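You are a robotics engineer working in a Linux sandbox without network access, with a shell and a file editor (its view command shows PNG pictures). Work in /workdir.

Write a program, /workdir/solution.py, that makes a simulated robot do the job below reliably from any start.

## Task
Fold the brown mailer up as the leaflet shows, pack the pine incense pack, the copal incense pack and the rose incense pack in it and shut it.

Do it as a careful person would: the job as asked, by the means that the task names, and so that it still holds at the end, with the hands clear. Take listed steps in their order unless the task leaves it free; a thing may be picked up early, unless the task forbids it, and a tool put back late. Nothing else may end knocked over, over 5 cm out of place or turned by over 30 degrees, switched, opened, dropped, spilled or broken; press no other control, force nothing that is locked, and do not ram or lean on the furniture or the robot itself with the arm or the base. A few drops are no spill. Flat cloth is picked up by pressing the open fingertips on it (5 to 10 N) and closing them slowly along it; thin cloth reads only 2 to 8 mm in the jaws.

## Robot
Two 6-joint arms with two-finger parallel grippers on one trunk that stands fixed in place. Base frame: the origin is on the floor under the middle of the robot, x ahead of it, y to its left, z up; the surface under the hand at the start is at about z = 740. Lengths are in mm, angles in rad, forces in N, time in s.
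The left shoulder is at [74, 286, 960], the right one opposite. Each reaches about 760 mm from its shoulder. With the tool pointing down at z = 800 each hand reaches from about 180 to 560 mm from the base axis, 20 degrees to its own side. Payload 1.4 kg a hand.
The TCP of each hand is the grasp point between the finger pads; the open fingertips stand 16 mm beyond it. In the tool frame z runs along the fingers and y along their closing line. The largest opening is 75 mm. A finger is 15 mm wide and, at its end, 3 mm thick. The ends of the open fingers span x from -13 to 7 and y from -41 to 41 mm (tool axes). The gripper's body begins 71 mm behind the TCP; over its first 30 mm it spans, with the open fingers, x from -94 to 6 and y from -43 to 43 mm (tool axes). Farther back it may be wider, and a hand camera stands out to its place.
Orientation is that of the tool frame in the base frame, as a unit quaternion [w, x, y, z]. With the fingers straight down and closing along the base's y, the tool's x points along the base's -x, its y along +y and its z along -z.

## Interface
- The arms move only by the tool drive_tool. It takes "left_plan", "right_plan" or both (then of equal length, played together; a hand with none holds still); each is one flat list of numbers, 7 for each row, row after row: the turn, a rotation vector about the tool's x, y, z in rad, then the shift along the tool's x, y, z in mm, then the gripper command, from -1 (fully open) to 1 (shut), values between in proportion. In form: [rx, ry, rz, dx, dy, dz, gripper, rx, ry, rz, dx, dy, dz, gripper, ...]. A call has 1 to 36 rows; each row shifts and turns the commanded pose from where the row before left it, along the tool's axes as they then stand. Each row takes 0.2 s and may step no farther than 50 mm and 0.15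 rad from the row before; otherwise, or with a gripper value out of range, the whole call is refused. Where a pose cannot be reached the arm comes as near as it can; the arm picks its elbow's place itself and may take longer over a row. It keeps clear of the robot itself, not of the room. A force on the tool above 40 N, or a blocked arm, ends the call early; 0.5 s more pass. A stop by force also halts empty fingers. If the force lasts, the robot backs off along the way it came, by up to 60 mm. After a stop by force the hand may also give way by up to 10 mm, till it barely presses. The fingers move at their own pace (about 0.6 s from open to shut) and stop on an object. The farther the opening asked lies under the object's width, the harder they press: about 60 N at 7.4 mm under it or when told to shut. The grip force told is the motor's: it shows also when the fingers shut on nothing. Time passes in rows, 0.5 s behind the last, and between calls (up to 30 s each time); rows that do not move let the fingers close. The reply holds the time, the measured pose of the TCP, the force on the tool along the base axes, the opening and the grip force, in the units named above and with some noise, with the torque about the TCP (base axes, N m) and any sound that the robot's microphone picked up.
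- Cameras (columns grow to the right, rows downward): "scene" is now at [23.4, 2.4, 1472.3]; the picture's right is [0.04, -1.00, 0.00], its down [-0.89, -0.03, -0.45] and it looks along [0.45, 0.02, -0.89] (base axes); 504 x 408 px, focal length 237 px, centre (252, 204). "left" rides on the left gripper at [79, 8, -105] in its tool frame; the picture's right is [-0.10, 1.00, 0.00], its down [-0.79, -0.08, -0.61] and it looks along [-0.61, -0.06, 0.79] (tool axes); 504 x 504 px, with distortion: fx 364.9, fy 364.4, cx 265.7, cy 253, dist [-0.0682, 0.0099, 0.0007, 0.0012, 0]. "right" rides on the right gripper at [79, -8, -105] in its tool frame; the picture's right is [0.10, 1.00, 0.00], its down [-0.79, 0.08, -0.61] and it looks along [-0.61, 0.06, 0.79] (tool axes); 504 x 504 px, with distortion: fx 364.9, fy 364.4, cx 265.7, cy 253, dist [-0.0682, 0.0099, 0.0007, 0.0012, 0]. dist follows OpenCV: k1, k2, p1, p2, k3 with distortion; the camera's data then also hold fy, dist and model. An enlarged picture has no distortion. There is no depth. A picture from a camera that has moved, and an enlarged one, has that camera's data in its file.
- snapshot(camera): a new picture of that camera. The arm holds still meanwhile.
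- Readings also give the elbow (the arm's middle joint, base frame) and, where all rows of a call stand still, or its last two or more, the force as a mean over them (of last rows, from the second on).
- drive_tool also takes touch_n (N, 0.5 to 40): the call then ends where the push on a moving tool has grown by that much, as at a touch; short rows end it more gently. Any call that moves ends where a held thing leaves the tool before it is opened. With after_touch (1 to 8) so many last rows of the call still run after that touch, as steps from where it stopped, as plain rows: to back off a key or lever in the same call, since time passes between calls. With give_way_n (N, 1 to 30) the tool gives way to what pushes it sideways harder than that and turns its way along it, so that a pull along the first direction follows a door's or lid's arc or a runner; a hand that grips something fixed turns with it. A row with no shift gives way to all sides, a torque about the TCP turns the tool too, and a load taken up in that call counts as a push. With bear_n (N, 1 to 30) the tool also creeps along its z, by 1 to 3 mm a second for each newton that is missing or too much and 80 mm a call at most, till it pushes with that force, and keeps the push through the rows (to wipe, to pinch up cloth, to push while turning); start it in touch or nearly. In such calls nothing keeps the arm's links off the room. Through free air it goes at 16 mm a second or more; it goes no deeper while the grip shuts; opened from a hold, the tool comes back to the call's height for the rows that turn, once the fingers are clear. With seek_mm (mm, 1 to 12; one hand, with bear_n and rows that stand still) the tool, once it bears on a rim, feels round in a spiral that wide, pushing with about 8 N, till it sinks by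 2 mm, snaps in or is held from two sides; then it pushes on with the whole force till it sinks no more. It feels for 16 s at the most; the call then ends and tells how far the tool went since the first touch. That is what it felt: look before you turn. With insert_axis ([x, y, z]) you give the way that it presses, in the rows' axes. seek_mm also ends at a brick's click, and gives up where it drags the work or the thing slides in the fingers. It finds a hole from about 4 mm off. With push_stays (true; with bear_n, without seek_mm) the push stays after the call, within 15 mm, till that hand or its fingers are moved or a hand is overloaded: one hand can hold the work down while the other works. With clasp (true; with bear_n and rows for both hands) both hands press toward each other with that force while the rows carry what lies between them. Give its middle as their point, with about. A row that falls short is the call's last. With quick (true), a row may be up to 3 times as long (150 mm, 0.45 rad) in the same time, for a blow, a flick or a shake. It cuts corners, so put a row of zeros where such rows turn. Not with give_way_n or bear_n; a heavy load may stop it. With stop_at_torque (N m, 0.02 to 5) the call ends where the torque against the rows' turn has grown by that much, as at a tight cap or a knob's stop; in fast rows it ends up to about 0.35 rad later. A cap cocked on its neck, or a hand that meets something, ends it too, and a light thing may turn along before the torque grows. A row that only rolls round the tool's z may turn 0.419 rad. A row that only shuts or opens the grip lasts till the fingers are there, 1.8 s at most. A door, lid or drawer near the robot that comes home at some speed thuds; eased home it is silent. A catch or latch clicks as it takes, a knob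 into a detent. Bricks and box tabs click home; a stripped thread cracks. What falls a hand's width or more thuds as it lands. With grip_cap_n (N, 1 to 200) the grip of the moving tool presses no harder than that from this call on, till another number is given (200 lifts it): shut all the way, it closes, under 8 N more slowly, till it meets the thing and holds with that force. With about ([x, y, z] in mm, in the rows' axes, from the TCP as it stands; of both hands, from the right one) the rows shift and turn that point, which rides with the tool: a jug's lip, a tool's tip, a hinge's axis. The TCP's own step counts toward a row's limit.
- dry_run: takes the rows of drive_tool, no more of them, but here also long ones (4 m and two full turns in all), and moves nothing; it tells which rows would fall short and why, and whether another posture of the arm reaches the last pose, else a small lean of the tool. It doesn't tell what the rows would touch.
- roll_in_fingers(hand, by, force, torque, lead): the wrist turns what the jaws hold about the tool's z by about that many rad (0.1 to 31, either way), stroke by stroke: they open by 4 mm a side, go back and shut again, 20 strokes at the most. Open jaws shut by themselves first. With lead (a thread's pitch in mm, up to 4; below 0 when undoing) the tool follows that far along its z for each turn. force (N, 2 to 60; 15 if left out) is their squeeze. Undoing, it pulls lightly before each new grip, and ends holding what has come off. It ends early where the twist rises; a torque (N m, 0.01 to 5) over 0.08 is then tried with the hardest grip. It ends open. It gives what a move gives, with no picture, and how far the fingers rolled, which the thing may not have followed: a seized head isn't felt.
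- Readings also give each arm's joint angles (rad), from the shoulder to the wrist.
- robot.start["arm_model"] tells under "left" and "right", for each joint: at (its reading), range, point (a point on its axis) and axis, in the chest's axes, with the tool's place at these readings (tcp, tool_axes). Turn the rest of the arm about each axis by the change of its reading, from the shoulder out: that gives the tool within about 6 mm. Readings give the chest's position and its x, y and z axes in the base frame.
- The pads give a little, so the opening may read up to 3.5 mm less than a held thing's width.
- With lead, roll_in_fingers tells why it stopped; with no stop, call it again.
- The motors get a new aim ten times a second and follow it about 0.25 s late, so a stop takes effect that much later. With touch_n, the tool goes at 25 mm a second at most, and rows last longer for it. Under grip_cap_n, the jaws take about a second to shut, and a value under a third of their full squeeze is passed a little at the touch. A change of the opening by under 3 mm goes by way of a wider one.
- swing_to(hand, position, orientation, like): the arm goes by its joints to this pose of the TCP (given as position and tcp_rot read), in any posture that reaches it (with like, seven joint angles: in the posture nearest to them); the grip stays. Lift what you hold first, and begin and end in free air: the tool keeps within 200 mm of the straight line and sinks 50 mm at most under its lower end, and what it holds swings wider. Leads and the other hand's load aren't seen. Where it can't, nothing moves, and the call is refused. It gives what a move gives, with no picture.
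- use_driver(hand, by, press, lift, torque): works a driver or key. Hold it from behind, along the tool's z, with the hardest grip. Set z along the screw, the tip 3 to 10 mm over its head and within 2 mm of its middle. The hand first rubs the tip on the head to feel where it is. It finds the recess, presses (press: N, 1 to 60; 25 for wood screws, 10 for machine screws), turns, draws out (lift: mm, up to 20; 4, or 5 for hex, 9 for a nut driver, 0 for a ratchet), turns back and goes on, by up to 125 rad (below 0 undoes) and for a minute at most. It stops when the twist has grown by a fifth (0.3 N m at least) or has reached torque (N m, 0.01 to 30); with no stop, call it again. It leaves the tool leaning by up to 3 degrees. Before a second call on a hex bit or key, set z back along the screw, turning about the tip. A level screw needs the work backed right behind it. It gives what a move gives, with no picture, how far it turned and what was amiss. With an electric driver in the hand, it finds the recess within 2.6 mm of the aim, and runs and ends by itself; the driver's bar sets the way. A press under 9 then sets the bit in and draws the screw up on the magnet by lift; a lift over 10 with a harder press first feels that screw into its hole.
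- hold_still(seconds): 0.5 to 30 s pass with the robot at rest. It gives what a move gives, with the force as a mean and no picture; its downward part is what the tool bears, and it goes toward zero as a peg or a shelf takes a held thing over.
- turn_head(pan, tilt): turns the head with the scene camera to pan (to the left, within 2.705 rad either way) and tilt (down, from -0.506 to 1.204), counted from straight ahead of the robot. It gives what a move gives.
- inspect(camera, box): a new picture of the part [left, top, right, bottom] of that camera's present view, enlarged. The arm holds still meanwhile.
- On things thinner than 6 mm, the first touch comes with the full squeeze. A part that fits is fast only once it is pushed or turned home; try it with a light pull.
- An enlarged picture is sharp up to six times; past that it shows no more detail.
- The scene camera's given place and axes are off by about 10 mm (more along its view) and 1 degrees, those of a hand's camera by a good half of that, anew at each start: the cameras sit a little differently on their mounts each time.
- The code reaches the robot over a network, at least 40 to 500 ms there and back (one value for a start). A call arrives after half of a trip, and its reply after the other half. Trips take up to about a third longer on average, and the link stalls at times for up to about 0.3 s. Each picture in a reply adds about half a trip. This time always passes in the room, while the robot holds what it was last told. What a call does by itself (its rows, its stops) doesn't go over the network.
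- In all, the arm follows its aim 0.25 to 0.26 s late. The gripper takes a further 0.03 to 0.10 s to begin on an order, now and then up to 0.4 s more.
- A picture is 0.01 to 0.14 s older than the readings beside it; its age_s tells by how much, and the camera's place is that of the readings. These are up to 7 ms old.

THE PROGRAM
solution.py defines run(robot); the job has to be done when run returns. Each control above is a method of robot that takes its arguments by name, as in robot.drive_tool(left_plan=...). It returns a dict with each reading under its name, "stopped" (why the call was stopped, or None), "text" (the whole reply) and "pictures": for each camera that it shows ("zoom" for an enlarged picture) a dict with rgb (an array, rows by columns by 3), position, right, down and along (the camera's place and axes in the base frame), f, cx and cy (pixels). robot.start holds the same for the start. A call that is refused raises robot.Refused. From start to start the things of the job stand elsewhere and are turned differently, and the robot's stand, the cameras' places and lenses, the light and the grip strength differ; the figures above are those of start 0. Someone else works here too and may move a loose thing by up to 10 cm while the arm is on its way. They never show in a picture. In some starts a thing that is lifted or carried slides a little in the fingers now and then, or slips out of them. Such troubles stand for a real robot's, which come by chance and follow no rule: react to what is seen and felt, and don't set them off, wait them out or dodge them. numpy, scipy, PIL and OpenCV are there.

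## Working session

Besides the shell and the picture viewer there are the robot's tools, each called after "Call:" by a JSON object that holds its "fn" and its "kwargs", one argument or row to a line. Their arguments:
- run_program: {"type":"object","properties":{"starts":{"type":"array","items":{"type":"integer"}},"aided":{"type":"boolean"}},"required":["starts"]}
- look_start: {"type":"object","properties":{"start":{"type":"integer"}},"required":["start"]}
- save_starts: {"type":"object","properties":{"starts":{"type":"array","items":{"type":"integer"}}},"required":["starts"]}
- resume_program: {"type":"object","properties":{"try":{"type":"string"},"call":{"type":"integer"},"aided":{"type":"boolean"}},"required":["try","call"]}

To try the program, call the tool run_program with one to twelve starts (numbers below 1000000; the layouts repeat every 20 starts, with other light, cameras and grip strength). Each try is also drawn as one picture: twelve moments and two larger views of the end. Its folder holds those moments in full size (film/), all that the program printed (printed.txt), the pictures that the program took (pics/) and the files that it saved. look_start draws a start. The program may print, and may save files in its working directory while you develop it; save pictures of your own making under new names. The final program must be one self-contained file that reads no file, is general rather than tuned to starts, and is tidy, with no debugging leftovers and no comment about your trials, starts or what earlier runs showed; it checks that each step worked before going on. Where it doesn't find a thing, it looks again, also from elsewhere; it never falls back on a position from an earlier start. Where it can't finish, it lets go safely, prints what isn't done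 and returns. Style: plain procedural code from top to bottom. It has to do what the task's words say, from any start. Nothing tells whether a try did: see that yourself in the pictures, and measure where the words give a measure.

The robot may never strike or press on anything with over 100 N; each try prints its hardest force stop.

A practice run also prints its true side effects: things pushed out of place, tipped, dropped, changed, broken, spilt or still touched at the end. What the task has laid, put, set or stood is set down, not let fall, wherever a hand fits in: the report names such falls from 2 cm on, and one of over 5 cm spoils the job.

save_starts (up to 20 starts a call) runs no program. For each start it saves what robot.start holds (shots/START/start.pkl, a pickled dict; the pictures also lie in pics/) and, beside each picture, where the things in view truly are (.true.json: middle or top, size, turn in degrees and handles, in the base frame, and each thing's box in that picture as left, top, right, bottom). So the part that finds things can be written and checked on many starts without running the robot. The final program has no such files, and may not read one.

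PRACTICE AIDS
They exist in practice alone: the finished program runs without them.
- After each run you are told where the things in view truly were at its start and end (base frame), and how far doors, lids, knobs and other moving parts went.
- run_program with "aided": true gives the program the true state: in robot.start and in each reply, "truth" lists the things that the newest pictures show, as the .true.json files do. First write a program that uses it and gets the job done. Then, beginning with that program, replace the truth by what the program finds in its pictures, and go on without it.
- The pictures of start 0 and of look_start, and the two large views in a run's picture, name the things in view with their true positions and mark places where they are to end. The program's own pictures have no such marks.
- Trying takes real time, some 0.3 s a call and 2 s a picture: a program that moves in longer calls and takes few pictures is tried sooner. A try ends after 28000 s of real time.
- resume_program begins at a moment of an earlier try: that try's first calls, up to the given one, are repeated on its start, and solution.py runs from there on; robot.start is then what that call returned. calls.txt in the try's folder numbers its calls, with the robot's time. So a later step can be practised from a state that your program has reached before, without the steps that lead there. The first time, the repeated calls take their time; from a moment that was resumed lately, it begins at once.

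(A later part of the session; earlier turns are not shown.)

```bash
cd /workdir; ls; wc -l src/*.py
```

```text
__pycache__
cal0.py
clr.py
clrfit.py
e.py
fake.py
geo.py
hs.py
k0.py
kin.py
mk.sh
mont.py
pics
ps.py
rect.py
runs
shots
solution.py
src
start0
state
t.py
tab.py
vis0.py
  138 src/a_math.py
  230 src/b_see.py
  216 src/c_arm.py
   83 src/d_cal.py
  102 src/dev.py
   64 src/e_track.py
  320 src/f_fold.py
 1153 total
```

```bash
cd /workdir; cat src/c_arm.py; cat src/f_fold.py
```

```text
# ---------------------------------------------------------------- where the arms truly are
# An arm's calibration: joint offsets [0:6], sag of joints 2 to 5 [6:10], turn [10:13] and shift [13:16]
# of its foot, turn [16:19] and shift [19:22] of its camera on the mount.

CALIBRATION_SPREAD = np.r_[[0.05] * 6, 0.003, 0.004, 0.015, 0.015, 0.01, 0.01, 0.03, 20, 20, 5, [0.012] * 3, [6] * 3]
FINGER_CORNER = vec(6.0, 1.5, 15.5)


def camera_mount(hand):
    s = SIDE[hand]
    along = unit((-0.609, -0.0595 * s, 0.791))
    right = unit(np.cross((0, 0, -1), along) * (1, 1, 0))
    return vec(79, 8 * s, -105), np.c_[right, np.cross(along, right), along]


def joint_errors(hand, cal, q):
    return cal[:6] + np.r_[0, cal[6:10] * weight_torques(hand, q)[1:5], 0]


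def true_pose(hand, cal, p, R):
    """The TCP's true pose for a pose as the motors read it."""
    q = joints_for(hand, p, R)
    p, R = tool_at(hand, q + joint_errors(hand, cal, q))
    foot = rot(cal[10:13])
    return foot @ (p - shoulder(hand)) + shoulder(hand) + cal[13:16], foot @ R


def motor_pose(hand, cal, p, R):
    """The pose to command so that the TCP truly is at p, R."""
    foot = rot(cal[10:13])
    q = joints_for(hand, foot.T @ (p - shoulder(hand) - cal[13:16]) + shoulder(hand), foot.T @ R)
    return tool_at(hand, q - joint_errors(hand, cal, q - joint_errors(hand, cal, q)))


def true_mount(hand, cal):
    place, axes = camera_mount(hand)
    return place + cal[19:22], rot(cal[16:19]) @ axes


def true_view(hand, cal, view):
    """A hand camera's view with the camera where it truly is."""
    place, axes = camera_mount(hand)
    R = view["R"] @ axes.T
    R = rot(rotvec(R))
    p, R = true_pose(hand, cal, view["p"] - R @ place, R)
    place, axes = true_mount(hand, cal)
    return dict(view, p=p + R @ place, R=R @ axes)


def fingertip_pixels(views):
    """The two open fingertips, from pictures that show them before changing backgrounds."""
    bright = np.percentile([v["rgb"][..., 0] for v in views], 85, axis=0).astype(np.float32)
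    fine = cv2.resize(bright, None, fx=4, fy=4, interpolation=cv2.INTER_CUBIC)
    level = (np.percentile(bright[120:260, 150:380], 70) + np.median(bright[330:400, 110:140])) / 2
    _, labels = cv2.connectedComponents((fine < level).astype(np.uint8))
    dark = (fine < level) & (labels == np.bincount(labels[1800:][labels[1800:] > 0]).argmax())
    tips = []
    for left, right in ((90, 265), (275, 470)):
        rows, columns = np.nonzero(dark[:, 4 * left:4 * right])
        top = rows.min()
        tips.append(((columns[(rows >= top + 6) & (rows <= top + 12)].mean() + 0.5) / 4 + left - 0.5, top / 4 - 0.5))
    return np.array(tips)


def sighting(view, box, edges, x):
    """A camera pose measured on the blank, with the weights that its accuracy deserves."""
    seen = shifted(view, x)
    steps = np.diag([1e-4] * 3 + [0.03] * 3)
    base = edge_misses(seen, box, edges)
    slope = np.array([(edge_misses(shifted(seen, s), box, edges) - base) / s.max() for s in steps]).T
    spread = np.linalg.inv(slope.T @ slope / 0.6 ** 2) + np.diag([0.002] * 3 + [0.6] * 3) ** 2
    return seen["p"], seen["R"], np.linalg.cholesky(np.linalg.inv(spread)).T


def fit_arm(hand, cal, sightings, tips=None):
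    """Calibration that explains the sightings [(view as read, place, axes, weights)] and the fingertips."""
    corners = np.array([FINGER_CORNER * (1, s, 1) + (0, 37.5 * s, 0) for s in (-1, 1)])

    def misses(cal):
        out = [cal / CALIBRATION_SPREAD]
        for view, p, R, weights in sightings:
            model = true_view(hand, cal, view)
            out.append(weights @ np.r_[rotvec(model["R"] @ R.T), model["p"] - p])
        if tips is not None:
            p, R = true_mount(hand, cal)
            out.append((project(dict(sightings[0][0], p=p, R=R), corners) - tips).ravel() / 0.4)
        return np.concatenate(out)

    fit = least_squares(misses, cal, x_scale=CALIBRATION_SPREAD, loss="soft_l1", f_scale=2.5, max_nfev=15)
    return fit.x, fit.fun[22:]


# ---------------------------------------------------------------- moving
# A goal for a hand is (fingertip point, tool axes, opening, force that the tips exert), truly, in the room.

ROW_TIME = 0.2
JOINT_STIFFNESS = vec(80, 80, 80, 13, 13, 13)
NO_FORCE = np.zeros(3)


class Failed(Exception):
    """A step that could not be done."""


def new_rig(robot):
    rig = {"robot": robot, "read": robot.start, "head": view_of(robot.start["pictures"]["scene"]),
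           "scene": np.zeros(6), "cal": {h: np.zeros(22) for h in SIDE}, "goal": {}, "aim": {}, "trim": {},
           "folds": dict(FLAT), "shut": []}
    for hand in SIDE:
        restart_from_here(rig, hand, 75.0)
    return rig


def read_pose(rig, hand):
    w, x, y, z = rig["read"][hand + "_tcp_rot"]
    return np.array(rig["read"][hand + "_position"], float), Rotation.from_quat((x, y, z, w)).as_matrix()


def tip_pose(rig, hand):
    """Where the fingertips are now."""
    p, R = true_pose(hand, rig["cal"][hand], *read_pose(rig, hand))
    return p + R @ TIP, R


def restart_from_here(rig, hand, gap):
    rig["aim"][hand], rig["trim"][hand] = read_pose(rig, hand), np.zeros(3)
    rig["goal"][hand] = (*tip_pose(rig, hand), gap, NO_FORCE)


def command_for(rig, hand, goal):
    """The pose to command for a goal: the soft joints are led ahead by what the force bends them."""
    tip, R, _, force = goal
    p, R = motor_pose(hand, rig["cal"][hand], tip - R @ TIP, R)
    if not force.any():
        return p, R
    q = joints_for(hand, p, R)
    torque = [np.cross(p + R @ TIP - t - L @ point, force) @ L @ axis / 1000
              for (L, t), point, axis in zip(links_at(hand, q), JOINT_POINT, JOINT_AXIS)]
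    return tool_at(hand, q + torque / JOINT_STIFFNESS)


def between(a, b, share):
    return (a[0] + (b[0] - a[0]) * share, a[1] @ rot(rotvec(a[1].T @ b[1]) * share),
            a[2] + (b[2] - a[2]) * share, a[3] + (b[3] - a[3]) * share)


def rows_needed(a, b, speed):
    way = np.linalg.norm(b[0] - a[0]) + 3 * np.linalg.norm(b[3] - a[3])
    return max(1, int(np.ceil(max(way / min(speed * ROW_TIME, 42),
                                  np.linalg.norm(rotvec(a[1].T @ b[1])) / min(speed / 700, 0.135),
                                  abs(b[2] - a[2]) / min(speed * ROW_TIME * 2, 25)) - 1e-6)))


def drive(rig, speed=120.0, pause=0, cap=None, **paths):
    """Lead one or both hands through lists of goals, in step, at no more than speed (mm/s)."""
    goals = {hand: [rig["goal"][hand]] for hand in paths}
    for k in range(max(len(path) for path in paths.values())):
        legs = {hand: (goals[hand][-1], path[min(k, len(path) - 1)]) for hand, path in paths.items()}
        count = max(rows_needed(a, b, speed) for a, b in legs.values())
        for hand, (a, b) in legs.items():
            goals[hand] += [between(a, b, (i + 1) / count) for i in range(count)]
    rows = {hand: [] for hand in paths}
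    for hand in paths:
        for goal in goals[hand][1:] + goals[hand][-1:] * pause:
            (p0, R0), (p1, R1) = rig["aim"][hand], command_for(rig, hand, goal)
            p1 = p1 + rig["trim"][hand]
            grip = 1.0 if hand in rig["shut"] else np.clip(1 - goal[2] / 37.5, -1, 1)
            rows[hand].append(np.r_[rotvec(R0.T @ R1), R0.T @ (p1 - p0), grip])
            rig["aim"][hand], rig["goal"][hand] = (p1, R1), goal
    for first in range(0, len(next(iter(rows.values()))), 36):
        plans = {hand + "_plan": np.ravel(rows[hand][first:first + 36]).tolist() for hand in paths}
        rig["read"] = rig["robot"].drive_tool(**plans, **({"grip_cap_n": cap} if cap else {}))
        if rig["read"]["stopped"] or "out of reach" in rig["read"]["text"]:
            for hand in paths:
                restart_from_here(rig, hand, rig["goal"][hand][2])
            return False
    return True


def travel(rig, speed=220.0, pause=0, **goals):
    """A long way through free air: the tips go straight, the wrists turn as their joints allow."""
    paths = {}
    for hand, goal in goals.items():
        a, b = (joints_for(hand, g[0] - g[1] @ TIP, g[1]) for g in (rig["goal"][hand], goal))
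        steps = [between(rig["goal"][hand], goal, share) + (share,) for share in (1 / 3, 2 / 3)]
        paths[hand] = [(p, tool_at(hand, a + (b - a) * share)[1], gap, NO_FORCE) for p, _, gap, _, share in steps] + [goal]
        rig["trim"][hand] = np.zeros(3)
    return drive(rig, speed, pause, **paths)


def settle(rig, *hands):
    """In free air: take up most of what the soft joints leave between goal and reading."""
    for hand in hands:
        rig["trim"][hand] = rig["trim"][hand] + 0.6 * np.clip(rig["goal"][hand][0] - tip_pose(rig, hand)[0], -12, 12)
    drive(rig, **{hand: [rig["goal"][hand]] for hand in hands})


def look(rig, hand):
    return true_view(hand, rig["cal"][hand], view_of(rig["robot"].snapshot(camera=hand)["pictures"][hand]))


def look_down(rig, centre, half_width):
    """An enlarged view from the head of the place around a point."""
    whole = shifted(rig["head"], rig["scene"])
    x, y = project(whole, np.asarray(centre, float))
    w = half_width * whole["f"][0] / ((centre - whole["p"]) @ whole["R"][:, 2])
    w = min(w, 250)
    x, y = np.clip(x, w, 504 - w), np.clip(y, 0.81 * w, 408 - 0.81 * w)
    reply = rig["robot"].inspect(camera="scene", box=[int(x - w), int(y - 0.81 * w), int(x + w), int(y + 0.81 * w)])
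    return shifted(view_of(reply["pictures"]["zoom"]), rig["scene"])


def park_pose(hand):
    return vec(290, 430 * SIDE[hand], 960), rz(-30 * SIDE[hand]) @ DOWN, 75.0, NO_FORCE



# ---------------------------------------------------------------- folding: shared means
# Places and directions are written for the left side and mirrored for the right.

CREASE_STIFFNESS = 0.064
PINCH_PRESS = 24.0
HOLD_PRESS = 24.0


def mirrored(side, point):
    return vec(*point) * (1, SIDE[side], 1)


def mirrored_axes(side, R):
    return frame(mirrored(side, R[:, 2]), mirrored(side, R[:, 0]))


def leaning(side, lean, towards, camera):
    """Tool axes of a hand that leans from upright towards a compass direction (0: the lid, 90: its own side),
    with the camera towards another."""
    return frame(-mirrored(side, (sin(lean) * cos(towards), sin(lean) * sin(towards), cos(lean))),
                 mirrored(side, (cos(camera), sin(camera), 0)))


def box_goal(rig, tip, R, gap=0.0, force=NO_FORCE):
    spin = rz(rig["box"][2])
    return in_room(rig["box"], tip), spin @ R, gap, spin @ force


def tip_in_box(rig, hand):
    return in_box(rig["box"], tip_pose(rig, hand)[0])


def set_after(angle):
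    """The angle to which a crease springs back from a fold."""
    return float(np.clip(0.66 * angle - 12, 0, 71))


def crease_moment(name, rest, angle):
    """What it takes (N mm) to hold a crease that rests at one angle at another."""
    _, crease, outward, outline = PANELS[name]
    ends = [p @ vec(outward[1], outward[0]) for p in np.array(outline) if abs((p - crease) @ outward) < 0.1]
    return CREASE_STIFFNESS * np.ptp(ends) * max(angle - max(rest, set_after(angle)), 0)


def above(goal, height):
    """The same pose without force, drawn back along the fingers until it is this high over the table."""
    tip, R, gap, _ = goal
    return tip - R[:, 2] * (TABLE + height - tip[2]) / -R[2, 2], R, gap, NO_FORCE


def lifted(goal, height):
    return vec(*goal[0][:2], TABLE + height), goal[1], goal[2], NO_FORCE


def hold_down(rig, hand, point, R):
    """Pin the mailer's floor to the table with shut fingertips."""
    goal = box_goal(rig, (*point, CARD + 3), R)
    travel(rig, **{hand: lifted(goal, 110)})
    drive(rig, **{hand: [lifted(goal, 14)]})
    settle(rig, hand)
    rig["hold"] = hand, goal
    drive(rig, 70, **{hand: [goal, holding(rig, NO_FORCE)]})


def lean_holder(rig, R):
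    """Roll the holding hand on its fingertips."""
    hand, goal = rig["hold"]
    rig["hold"] = hand, (goal[0], rz(rig["box"][2]) @ R, *goal[2:])
    drive(rig, 100, **{hand: [holding(rig, NO_FORCE)]})


def holding(rig, push):
    """The holding hand's goal while the other hand pushes the mailer with this force."""
    tip, R, gap, _ = rig["hold"][1]
    return tip, R, gap, vec(-0.7 * push[0], -0.7 * push[1], -HOLD_PRESS)


def drive_held(rig, speed, hand, path, **options):
    return drive(rig, speed, **options, **{hand: path, rig["hold"][0]: [holding(rig, goal[3]) for goal in path]})


def let_go(rig):
    hand, goal = rig.pop("hold")
    drive(rig, 150, **{hand: [goal, lifted(goal, 20), lifted(goal, 110)]})


def stand_aside(rig):
    travel(rig, **{hand: (vec(330, rig["box"][1] / 2 + 340 * s, 900), rx(-20 * s) @ DOWN, rig["goal"][hand][2], NO_FORCE)
                   for hand, s in SIDE.items()})


def pinch_up(rig, side, edge, outward, camera, roll, grip, tilt=0.0):
    """Raise a flat flap: one fingertip pins its crease, the other pinches its edge, and the hand rolls.

    Gives the angle at which the flap then rests, or None if it has slipped."""
    out = vec(*outward, 0)

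    def rolled(angle, gap, press, rise=0, asked=None):
        spin = turn(np.cross(out, (0, 0, 1)), angle)
        inner = vec(*edge, CARD + rise) - out * (71.5 if angle < 0 else 68)
        return box_goal(rig, mirrored(side, inner + spin @ out * gap / 2),
                        mirrored_axes(side, spin @ frame((0, tilt, -1), (*camera, 0))), asked or gap, vec(0, 0, -press))

    over = rolled(-2.5, 75.0, 0)
    travel(rig, **{side: above(over, 60)})
    drive(rig, **{side: [above(over, 9)]})
    settle(rig, side)
    drive(rig, 70, **{side: [over, rolled(-2.5, 75.0, PINCH_PRESS)]})
    if SHUT[0]: rig["shut"] = [side]
    drive(rig, 200, cap=grip, pause=0 if SHUT[0] else 5, **{side: [rolled(-2.5, 75.0, PINCH_PRESS, asked=None if SHUT[0] else 54.0)]})
    angles, gaps = np.linspace(4, roll, 7), [rig["read"][side + "_opening"]]
    for part in (angles[:1], angles[1:3], angles[3:]):
        drive(rig, 55, **{side: [rolled(a, 66.0, PINCH_PRESS, asked=54.0) for a in part]})
        gaps.append(rig["read"][side + "_opening"])
        if gaps[-1] < 59:
            break
    DEBUG("   pinch gaps", gaps); PEEK(rig, side)
    rest = set_after(part[-1])
    drive(rig, 140, **{side: [rolled((part[-1] + rest) / 2, 66.0, PINCH_PRESS, asked=54.0), rolled(rest, 66.0, 10, asked=54.0)]})
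    rig["shut"] = []
    last = rolled(rest, 66.0, 0, 2, 75.0)
    drive(rig, 140, cap=200, **{side: [last, last, above(last, 100)]})
    return rest if gaps[-1] >= 59 else None


SHUT = [True]


def push_goal(rig, folds, name, spot, R, moment, lever, riding=(0, 0), clear=0.0):
    """Where shut fingertips push a panel at a flat spot, and with what force.

    While the panel lies flatter than riding[1] degrees its edge, at spot, rides on the fingers riding[0] behind their tips."""
    outward, normal = panel_directions(folds, name)
    back, face = panel_directions(dict(folds, **{name: max(folds[name], riding[1])}), name)
    stand_off = CARD / 2 + clear + 6.3 * abs(face @ R[:, 0]) + 2.7 * abs(face @ R[:, 1])
    tip = on_panel(folds, name, (*spot, CARD / 2)) - riding[0] * back - stand_off * face
    return box_goal(rig, tip, R, 0.0, 0.7 * moment / lever * normal)


def push_fold(rig, hand, name, goal_at, target):
    """Push a panel round to the target angle and ease it back; goal_at gives the hand's goal for an angle and a moment."""
    rest = rig["folds"][name]
    path = [goal_at(a, crease_moment(name, rest, a)) for a in np.linspace(rest, target, int((target - rest) / 12) + 2)]
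    drive_held(rig, 90, hand, path)
    goal, normal = path[-1], unit(path[-1][0] - goal_at(target - 2, crease_moment(name, rest, target))[0])
    for _ in range(3):
        short = (goal[0] - tip_pose(rig, hand)[0]) @ normal
        DEBUG("   push", name, "short %.1f" % short, "miss", in_box(rig["box"], goal[0]) - tip_in_box(rig, hand), rig["read"][hand + "_force"], goal[3])
        if short < 3:
            break
        goal = (*goal[:3], goal[3] + normal * min(0.3 * short, 3))
        drive_held(rig, 90, hand, [goal])
    PEEK(rig, hand)
    rest = max(rest, set_after(target))
    angles = np.linspace(target, rest - 7, int((target - rest) / 15) + 2)[1:]
    drive_held(rig, 160, hand, [goal_at(a, 0.6 * crease_moment(name, rest, a)) for a in angles])
    rig["folds"][name] = rest


def moved(rig, side, goal, step):
    """A goal without force, shifted by a step in the mailer's axes."""
    return goal[0] + rz(rig["box"][2]) @ mirrored(side, step), goal[1], goal[2], NO_FORCE


# ---------------------------------------------------------------- folding the tray

def lift(rig, side, name, *pinch):
    for _ in range(3):
        rest = pinch_up(rig, side, *pinch)
        if rest:
            rig["folds"][name] = rest
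            return
        if "hold" not in rig:
            stand_aside(rig)
            locate(rig)
    raise Failed("the %s wall could not be raised" % name)


def lift_strip(rig, side):
    lift(rig, side, side + " inner", (-24, 260), (0, 1), (-1, 0), 48, 10)


def wing_goal(rig, side, angle, gap, press=0.0):
    """Fingertips on both edges of a wing while it draws the back wall up to an angle."""
    moment = crease_moment("back", rig["folds"]["back"], angle) + 25 * (angle > 0)
    folds = dict(rig["folds"], back=angle, lid=0.22 * moment / 13, **{side + " wing": moment / 25})
    R, _ = placing(folds, "lid")
    tip = on_panel(folds, side + " wing", (162.2, 129 * SIDE[side], 0)) + (0, 6 * SIDE[side], 0)
    return box_goal(rig, tip, R @ leaning(side, 0, 0, 90), gap, R[:, 2] * (moment / 115 - press))


def lift_back(rig, side, target=63):
    """Take a wing by its edges and draw the lid and the back wall up with it."""
    over = wing_goal(rig, side, 0, 75.0)
    travel(rig, **{side: above(over, 70)})
    drive(rig, **{side: [above(over, 10)]})
    settle(rig, side)
    drive(rig, 70, **{side: [over, wing_goal(rig, side, 0, 75.0, 14)]})
    rig["shut"] = [side]
    drive(rig, 200, cap=12, **{side: [wing_goal(rig, side, 0, 75.0, 14)]})
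    gaps = [rig["read"][side + "_opening"]]
    for part in ((0, 5, 12), np.linspace(20, target, 6)):
        drive(rig, 70, **{side: [wing_goal(rig, side, angle, 64.0) for angle in part]})
        gaps.append(rig["read"][side + "_opening"])
        DEBUG("   wing", gaps, in_box(rig["box"], rig["goal"][side][0]) - tip_in_box(rig, side)); PEEK(rig, side)
        if gaps[-1] < 50:
            rig["shut"] = []
            raise Failed("wing slipped")
    rig["folds"]["back"] = rest = set_after(target)
    drive(rig, 140, **{side: [wing_goal(rig, side, angle, 64.0) for angle in np.linspace(target, rest, 4)[1:]]})
    rig["shut"] = []
    loose = wing_goal(rig, side, rest, 75.0)
    drive(rig, 140, cap=200, **{side: [loose, loose, above(loose, 170)]})


def lift_front(rig, side):
    lift(rig, side, "front", (-118.5, 50), (-1, 0), (0, 1), 40, 14)


def push_lid_up(rig, side):
    """Raise the back wall further from under the lid's far corner, where there is most room."""
    def goal_at(angle, moment):
        folds = dict(rig["folds"], back=angle, lid=moment * 0.56 / 13)
        return push_goal(rig, folds, "lid", (211, 84 * SIDE[side]), leaning(side, 78, 100, 190), moment, 160,
                         clear=np.interp(angle + folds["lid"], (25, 80), (7, 2)))

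    start = goal_at(rig["folds"]["back"] - 3, 0)
    outside = moved(rig, side, start, (-9, 52, 4))
    travel(rig, **{side: lifted(outside, 140)})
    drive(rig, 160, **{side: [outside, start]})
    push_fold(rig, side, "back", goal_at, 78)
    drive(rig, 200, **{side: [moved(rig, side, rig["goal"][side], (0, 100, 0))]})


def push_back(rig, side):
    """Overbend the back wall from behind, at the notch between its ear and the lid's wing."""
    def goal_at(angle, moment):
        R = leaning(side, np.interp(angle, (35, 90), (75, 64)), 95, 180)
        return push_goal(rig, dict(rig["folds"], back=angle), "back", (119, 88 * SIDE[side]), R, moment, 72)

    start = goal_at(rig["folds"]["back"] - 5, 0)
    drive(rig, 160, **{side: [moved(rig, side, start, (-6, 95, 6)), start]})
    push_fold(rig, side, "back", goal_at, 126)
    drive(rig, 200, **{side: [moved(rig, side, rig["goal"][side], (0, 105, 15))]})


def push_front(rig, side, target):
    """One push on the front wall from outside, as deep under its edge as the fingers get."""
    depth = min(71 * sin(rig["folds"]["front"]) - 3, 23)

    def goal_at(angle, moment):
        R = mirrored_axes(side, rx(-22) @ ry(-14) @ rz(-90) @ DOWN)
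        return push_goal(rig, dict(rig["folds"], front=angle), "front", (-118.5, 32 * SIDE[side]), R, moment,
                         71 - depth * (angle > 64), (depth, 64))

    outside = moved(rig, side, goal_at(rig["folds"]["front"], 0), (-8 - 0.45 * depth, 0, 0))
    travel(rig, **{side: lifted(outside, 100)})
    drive(rig, 140, **{side: [moved(rig, side, outside, (0, 0, 14))]})
    settle(rig, side)
    drive(rig, 80, **{side: [outside]})
    push_fold(rig, side, "front", goal_at, target)
    outside = moved(rig, side, rig["goal"][side], (-10, 0, 0))
    drive(rig, 200, **{side: [outside, lifted(outside, 100)]})


def push_ear(rig, side, wall, target):
    """Turn an ear in, from under its edge."""
    name, end = "%s %s ear" % (side, wall), {"front": -1, "back": 1}[wall]
    R = leaning(side, 46, 109, 160) if wall == "back" else leaning(side, 38, 82, 186)

    def goal_at(angle, moment):
        return push_goal(rig, dict(rig["folds"], **{name: angle}), name, (end * 89, 153 * SIDE[side]), R, moment,
                         43 - 16 * (angle > 50), (16, 50))

    start = goal_at(rig["folds"][name], 0)
    outside = moved(rig, side, start, (0, 26, 0))
    travel(rig, **{side: lifted(outside, 110)})
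    drive(rig, 160, **{side: [outside]})
    settle(rig, side)
    drive(rig, 90, **{side: [start]})
    push_fold(rig, side, name, goal_at, target)
    outside = moved(rig, side, rig["goal"][side], (0, 22, 5))
    drive(rig, 200, **{side: [outside, above(outside, 110)]})


# The roll of a side wall: the folds of outer wall, top and inner wall; how far from its crease one fingertip touches
# the inner wall; the hand's lean and opening; the force that it exerts (inwards, upwards).
ROLL = np.array([
    (0, 0, 8, 51, 36, 0, 0, 0), (12, 4, 22, 48, 40, 0, 0.3, 0.6), (30, 8, 36, 48, 47, 20, 0.8, 0.7),
    (46, 9, 40, 52, 53, 75, 1.2, 0.3), (62, 10, 45, 55, 55, 75, 1.5, -0.5), (74, 14, 56, 56, 48, 75, 1.2, -1.5),
    (80, 20, 72, 56, 33, 68, 1.5, -2), (83, 26, 86, 55, 26, 59, 1.5, -2), (85, 32, 100, 53, 15, 46, 1.5, -1.5),
    (88, 42, 113, 50, 3, 28, 0, -1), (90, 70, 107, 48, 0, 12, 0, 0)])


def roll_goal(rig, side, outer, top, inner, reach, lean, gap, inwards, upwards):
    folds = dict(rig["folds"], **{side + " outer": outer, side + " top": top, side + " inner": inner})
    R = rx(-lean * SIDE[side]) @ ry(-np.interp(outer, (0, 46), (0, 36))) @ DOWN
    touch = on_panel(folds, side + " inner", (np.interp(outer, (0, 46), (0, 26)), (191.1 + reach) * SIDE[side], -2.5 * (outer + top + inner < 140)))
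    return box_goal(rig, touch + R[:, 1] * SIDE[side] * gap / 2, R, gap, mirrored(side, (0, -inwards, upwards))), folds


def roll_side(rig, side):
    """Raise the outer wall and roll the inner one over the ears until its tab clicks into the floor."""
    path = [roll_goal(rig, side, *row)[0] for row in ROLL]
    outside = moved(rig, side, lifted(path[0], 7), (0, 28, 0))
    travel(rig, **{side: lifted(outside, 70)})
    drive(rig, 140, **{side: [lifted(outside, 14)]})
    settle(rig, side)
    drive(rig, 70, **{side: [outside, path[0]]})
    for k in range(1, len(path), 2):
        drive_held(rig, 70, side, path[k:k + 2])
        DEBUG("   roll", ROLL[k + 1][:3], "miss", in_box(rig["box"], path[k + 1][0]) - tip_in_box(rig, side), live(rig))
    for z, gap, press in ((16, 12, 0), (8, 12, 0), (6, 12, 10), (6, 12, 18), (6, 9, 18), (6, 0, 18)):
        goal = (*lifted(path[-1], z)[:2], gap, vec(0, 0, -press))
        drive_held(rig, 60, side, [goal], pause=1)
        DEBUG("   press", z, gap, press, tip_in_box(rig, side), rig["read"][side + "_force"], rig["read"][side + "_opening"], rig["read"][side + "_grasp_force"], live(rig))
    loose = (*path[-1][:2], 30.0, NO_FORCE)
    drive_held(rig, 100, side, [(*goal[:2], 30.0, NO_FORCE), loose, above(loose, 100)])
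```

```bash
cd /workdir; cat src/a_math.py; cat src/dev.py; cat e.py; cat mk.sh
```

```text
"""Fold a roll-end mailer with two arms, pack three incense packs in it and shut it."""
import cv2
import numpy as np
from scipy.ndimage import map_coordinates
from scipy.optimize import least_squares
from scipy.spatial.transform import Rotation

# ---------------------------------------------------------------- geometry (mm, degrees)

TABLE = 740.0
SIDE = {"left": 1, "right": -1}
OTHER = {"left": "right", "right": "left"}
DOWN = np.diag([-1.0, 1.0, -1.0])
TIP = np.array([0.0, 0.0, 16.0])


def vec(*x):
    return np.array(x, float)


def unit(v):
    v = np.asarray(v, float)
    return v / np.linalg.norm(v, axis=-1, keepdims=True)


def rot(w):
    return cv2.Rodrigues(np.asarray(w, float))[0]


def rotvec(R):
    return Rotation.from_matrix(R).as_rotvec()


def turn(axis, degrees):
    return rot(unit(axis) * np.radians(degrees))


def rx(degrees):
    return turn((1, 0, 0), degrees)


def ry(degrees):
    return turn((0, 1, 0), degrees)


def rz(degrees):
    return turn((0, 0, 1), degrees)


def cos(degrees):
    return np.cos(np.radians(degrees))


def sin(degrees):
    return np.sin(np.radians(degrees))


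def frame(z, x):
    """Tool axes with the fingers along z and the camera side towards x."""
    z = unit(z)
    x = unit(np.asarray(x, float) - z * (z @ x))
    return np.c_[x, np.cross(z, x), z]


# ---------------------------------------------------------------- arm kinematics

JOINT_POINT = np.array([[0, 0, 0], [20, 0, 0], [20, 0, 264], [-40, 0, 509], [-79.5, 0, 583], [-40, 0, 583]])
JOINT_AXIS = np.array([[0, 0, 1], [0, 1, 0], [0, 1, 0], [0, 1, 0], [1, 0, 0], [0, 0, 1]], float)
JOINT_LOW = vec(-2.58, -1.535, 0.035, -1.535, -1.535, -2.059)
JOINT_HIGH = vec(2.58, 2.059, 3.054, 1.535, 1.535, 2.059)
LINK_MASS = ((1, (20, 0, 132), 1.5), (2, (-35, 0, 385), 1.0), (3, (-60, 0, 560), 0.5),
             (4, (-45, 0, 590), 0.4), (5, (-40, 0, 660), 0.7))
WRIST_TO_TCP = vec(44, 0, 166.25)


def shoulder(hand):
    return vec(60, 300 * SIDE[hand], 960)


def joints_for(hand, p, R):
    """Joint angles (zero: arm straight up) for a TCP pose; beyond reach, the stretched arm."""
    w = p - R @ WRIST_TO_TCP - shoulder(hand)
    swing = np.arctan2(w[1], w[0])
    local = rot((0, 0, -swing)) @ R
    yaw = -np.arcsin(np.clip(local[1, 2], -1, 1))
    pitch = (np.arctan2(local[0, 2], local[2, 2]) + 0.5) % (2 * np.pi) - 0.5
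    rest = (rot((0, pitch, 0)) @ rot((yaw, 0, 0))).T @ local
    x = np.hypot(w[0], w[1]) - 20 - 74 * np.sin(pitch)
    z = w[2] - 74 * np.cos(pitch)
    upper, fore = 264, np.hypot(60, 245)
    bend = np.arccos(np.clip((x * x + z * z - upper ** 2 - fore ** 2) / (2 * upper * fore), -1, 1))
    lift = np.arctan2(x, z) - np.arctan2(fore * np.sin(bend), upper + fore * np.cos(bend))
    elbow = bend + np.arctan2(60, 245)
    return vec(swing, lift, elbow, pitch - lift - elbow, yaw, np.arctan2(rest[1, 0], rest[0, 0]))


def reach_margin(hand, p, R):
    """How far (rad) the nearest joint is from its end; the stretched elbow counts as an end."""
    q = joints_for(hand, p, R)
    return min((q - JOINT_LOW).min(), (JOINT_HIGH - q).min(), q[2] - 0.45)


# Balls (centre in tool axes from the fingertips, radius) that stand for the hand behind its fingers.
HAND_BALLS = np.array([(x, y, -102, 17) for x in (-8, -80) for y in (-30, 30)]
                      + [(85, 0, -129, 22), (-44, 0, -150, 32), (-44, 0, -185, 45)], float)


def room_margin(tip, R):
    """How far the hand is from the table and from the robot's own plate, which overhangs the table."""
    x, _, z = (tip + HAND_BALLS[:, :3] @ R.T).T
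    return (np.minimum(np.maximum(x - 162, z - 852), z - TABLE) - HAND_BALLS[:, 3]).min()


def links_at(hand, q):
    R, t, links = np.eye(3), shoulder(hand), []
    for point, axis, angle in zip(JOINT_POINT, JOINT_AXIS, q):
        step = rot(axis * angle)
        t = t + R @ (point - step @ point)
        R = R @ step
        links.append((R, t))
    return links


def tool_at(hand, q):
    R, t = links_at(hand, q)[-1]
    return t + R @ (JOINT_POINT[5] + WRIST_TO_TCP), R


def weight_torques(hand, q):
    links = links_at(hand, q)
    points = np.array([t + R @ p for (R, t), p in zip(links, JOINT_POINT)])
    axes = np.array([R @ a for (R, _), a in zip(links, JOINT_AXIS)])
    torque = np.zeros(6)
    for k, centre, mass in LINK_MASS:
        arm = links[k][1] + links[k][0] @ centre - points[:k + 1]
        torque[:k + 1] += 9.81e-3 * mass * (arm[:, 0] * axes[:k + 1, 1] - arm[:, 1] * axes[:k + 1, 0])
    return torque


import pickle, os
from PIL import Image
np.set_printoptions(precision=1, suppress=True, linewidth=200)
DEBUG = print
START = {}
def key_of(robot): return "%.1f_%.1f_%.1f" % tuple(robot.start["pictures"]["scene"]["position"])
def cached(robot):
    rig = new_rig(robot); import glob
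    old, _ = pickle.load(open("/workdir/state/cal_" + key_of(robot) + ".pkl", "rb"))
    for k in ("cal", "scene", "box"): rig[k] = old[k]
    centre_on_arms(rig); RIG[0] = rig
    return rig
LONG = {"front wall": "front", "back wall": "back", "lid": "lid", "tuck flap": "tuck"}
for _s in ("left", "right"):
    for _n, _k in (("front ear", "front ear"), ("back ear", "back ear"), ("outer wall", "outer"), ("wall top", "top"), ("inner wall", "inner"), ("lid wing", "wing")):
        LONG[_s + " " + _n] = _s + " " + _k
def take(rig, T):
    for n, t in T.items():
        if "now" in t and n[13:] in LONG: rig["folds"][LONG[n[13:]]] = t["now"]
def live(rig):
    T = {t["name"]: t for t in rig["read"].get("truth", [])}; m = T.get("brown mailer")
    return " ".join("%s=%.1f" % (SHORT[n[13:]], t["now"]) for n, t in sorted(T.items()) if "now" in t and n[13:] in SHORT and abs(t["now"]) > 0.6) + (" | %.0f %.0f %.0f yaw %.0f tilt %.0f" % (*m["centre"], m["yaw"], m["tilt"]) if m else "")
def PEEK(rig, hand): print("      live", live(rig))
def learn(rig): take(rig, {t["name"]: t for t in rig["read"].get("truth", [])})
def focus(rig, at, half=120): truth(rig, "focus", at=at, half=half)
def sync(rig, tag=""):
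    take(rig, truth(rig, "%s %.0fs" % (tag, rig["read"]["time"]), half=200))
    import json, glob; TRUE.append((tag, rig["box"].copy(), dict(rig["folds"]), rig["scene"].copy())); pickle.dump(TRUE, open("true.pkl", "wb"))
TRUE = []
def save(rig, name, **extra):
    pickle.dump(({k: v for k, v in rig.items() if k != "robot"}, extra), open(name + ".pkl", "wb"))
def load(robot, path):
    rig, extra = pickle.load(open("/workdir/runs/" + path + ".pkl", "rb"))
    rig["robot"] = robot; RIG[0] = rig
    if "goal" not in rig: rig["goal"] = {h: park_pose(h) for h in SIDE}
    if "box" in extra: rig["box"] = extra["box"]
    return rig, extra
SHORT = {"front wall": "F", "back wall": "B", "lid": "LID", "tuck flap": "TUCK"}
for _s in ("left", "right"):
    for _n, _k in (("front ear", "fe"), ("back ear", "be"), ("outer wall", "o"), ("wall top", "t"), ("inner wall", "i"), ("lid wing", "w")):
        SHORT[_s + " " + _n] = _s[0].upper() + _k
def truth(rig, tag="", cams=("scene",), at=None, half=260):
    T = {}
    for c in cams:
        if c == "scene":
            whole = shifted(rig["head"], rig["scene"])
            centre = in_room(rig["box"], (30, 0, 40) if at is None else at)
            x, y = project(whole, centre)
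            w = half * whole["f"][0] / ((centre - whole["p"]) @ whole["R"][:, 2])
            r = rig["robot"].inspect(camera="scene", box=[int(x - w), int(y - 0.81 * w), int(x + w), int(y + 0.81 * w)])
        else:
            r = rig["robot"].snapshot(camera=c)
        for t in r.get("truth", []): T[t["name"]] = t
    o = " ".join("%s=%.1f" % (SHORT[n[13:]], t["now"]) for n, t in sorted(T.items()) if "now" in t and n[13:] in SHORT and abs(t["now"]) > 0.6)
    m = T.get("brown mailer")
    print(tag, "|", o, "|", "%.0f %.0f %.0f yaw %.0f tilt %.0f" % (*m["centre"], m["yaw"], m["tilt"]) if m else "")
    return T
def state(rig, h, tag=""):
    p, R = tip_pose(rig, h)
    print(tag, h, "aim", in_box(rig["box"], rig["goal"][h][0]), "at", in_box(rig["box"], p), "F", rig["read"][h + "_force"], "gap", rig["read"][h + "_opening"], rig["read"]["stopped"] or "", rig["read"].get("sound", ""))
def bp(rig, p, R, gap=0.0, F=(0, 0, 0)):
    return in_room(rig["box"], p), rz(rig["box"][2]) @ R, gap, rz(rig["box"][2]) @ F
LOG = []
_drive = drive
STRICT = [True]
def drive(rig, *a, **k):
    ok = _drive(rig, *a, **k)
    known = ("time", "left_", "right_", "chest", "head", "left joints", "right joints", "stops so far")
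    for line in rig["read"]["text"].split("\n"):
        if not line.startswith(known): print("   !!", line[:170])
    if not ok and STRICT[0]:
        state(rig, "left"); state(rig, "right"); sync(rig, "abort"); raise Failed("drive")
    return ok

def swing(rig, h, g): return travel(rig, **{h: g})
def fg(rig, p, R, gap, side, F=(0, 0, 0)):
    return bp(rig, vec(*p) - R @ (0, side * gap / 2, 0), R, gap, F)

def fstate(rig, h, side, tag=""):
    p, R = tip_pose(rig, h); g = rig["goal"][h]
    print(tag, h[0], "aim", in_box(rig["box"], g[0] + g[1] @ (0, side * g[2] / 2, 0)), "at", in_box(rig["box"], p + R @ (0, side * g[2] / 2, 0)), "F", rig["read"][h + "_force"], "gap", rig["read"][h + "_opening"], rig["read"]["stopped"] or "", end=" ")


class Spy:
    def __init__(s, robot): s.r = robot; s.log = []
    def __getattr__(s, n): return getattr(s.r, n)
    def drive_tool(s, **k):
        r = s.r.drive_tool(**k); rig = RIG[0]
        s.log.append((k, {n: v for n, v in r.items() if n not in ("pictures", "truth")}, dict(rig["aim"]), dict(rig["goal"]))); return r
RIG = [None]
def run(robot):
    robot = Spy(robot)
    try: main(robot)
    except Exception as e:
        import traceback; print("EXC", repr(e), [(f.name, f.lineno) for f in traceback.extract_tb(e.__traceback__)][1:5])
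    pickle.dump(robot.log, open("log.pkl", "wb"))

def which(robot):
    import glob
    for f in glob.glob("/workdir/shots/*/start.pkl"):
        if np.allclose(pickle.load(open(f, "rb"))["pictures"]["scene"]["position"], robot.start["pictures"]["scene"]["position"]): return int(f.split("/")[-2])
def main(robot):
    rig, _ = load(robot, "038_start3/ears"); focus(rig, (-30, -130, 20), 130)
    roll_side(rig, "right"); truth(rig, "side", at=(-30, -100, 20), half=130)
    push_front(rig, "right", 97); PEEK(rig, 0)
    let_go(rig); stand_aside(rig); truth(rig, "end", at=(-30, -100, 20), half=130)
#!/bin/bash
cd /workdir; cat src/[a-z]_*.py src/dev.py $1 > solution.py; python3 -m py_compile solution.py
```

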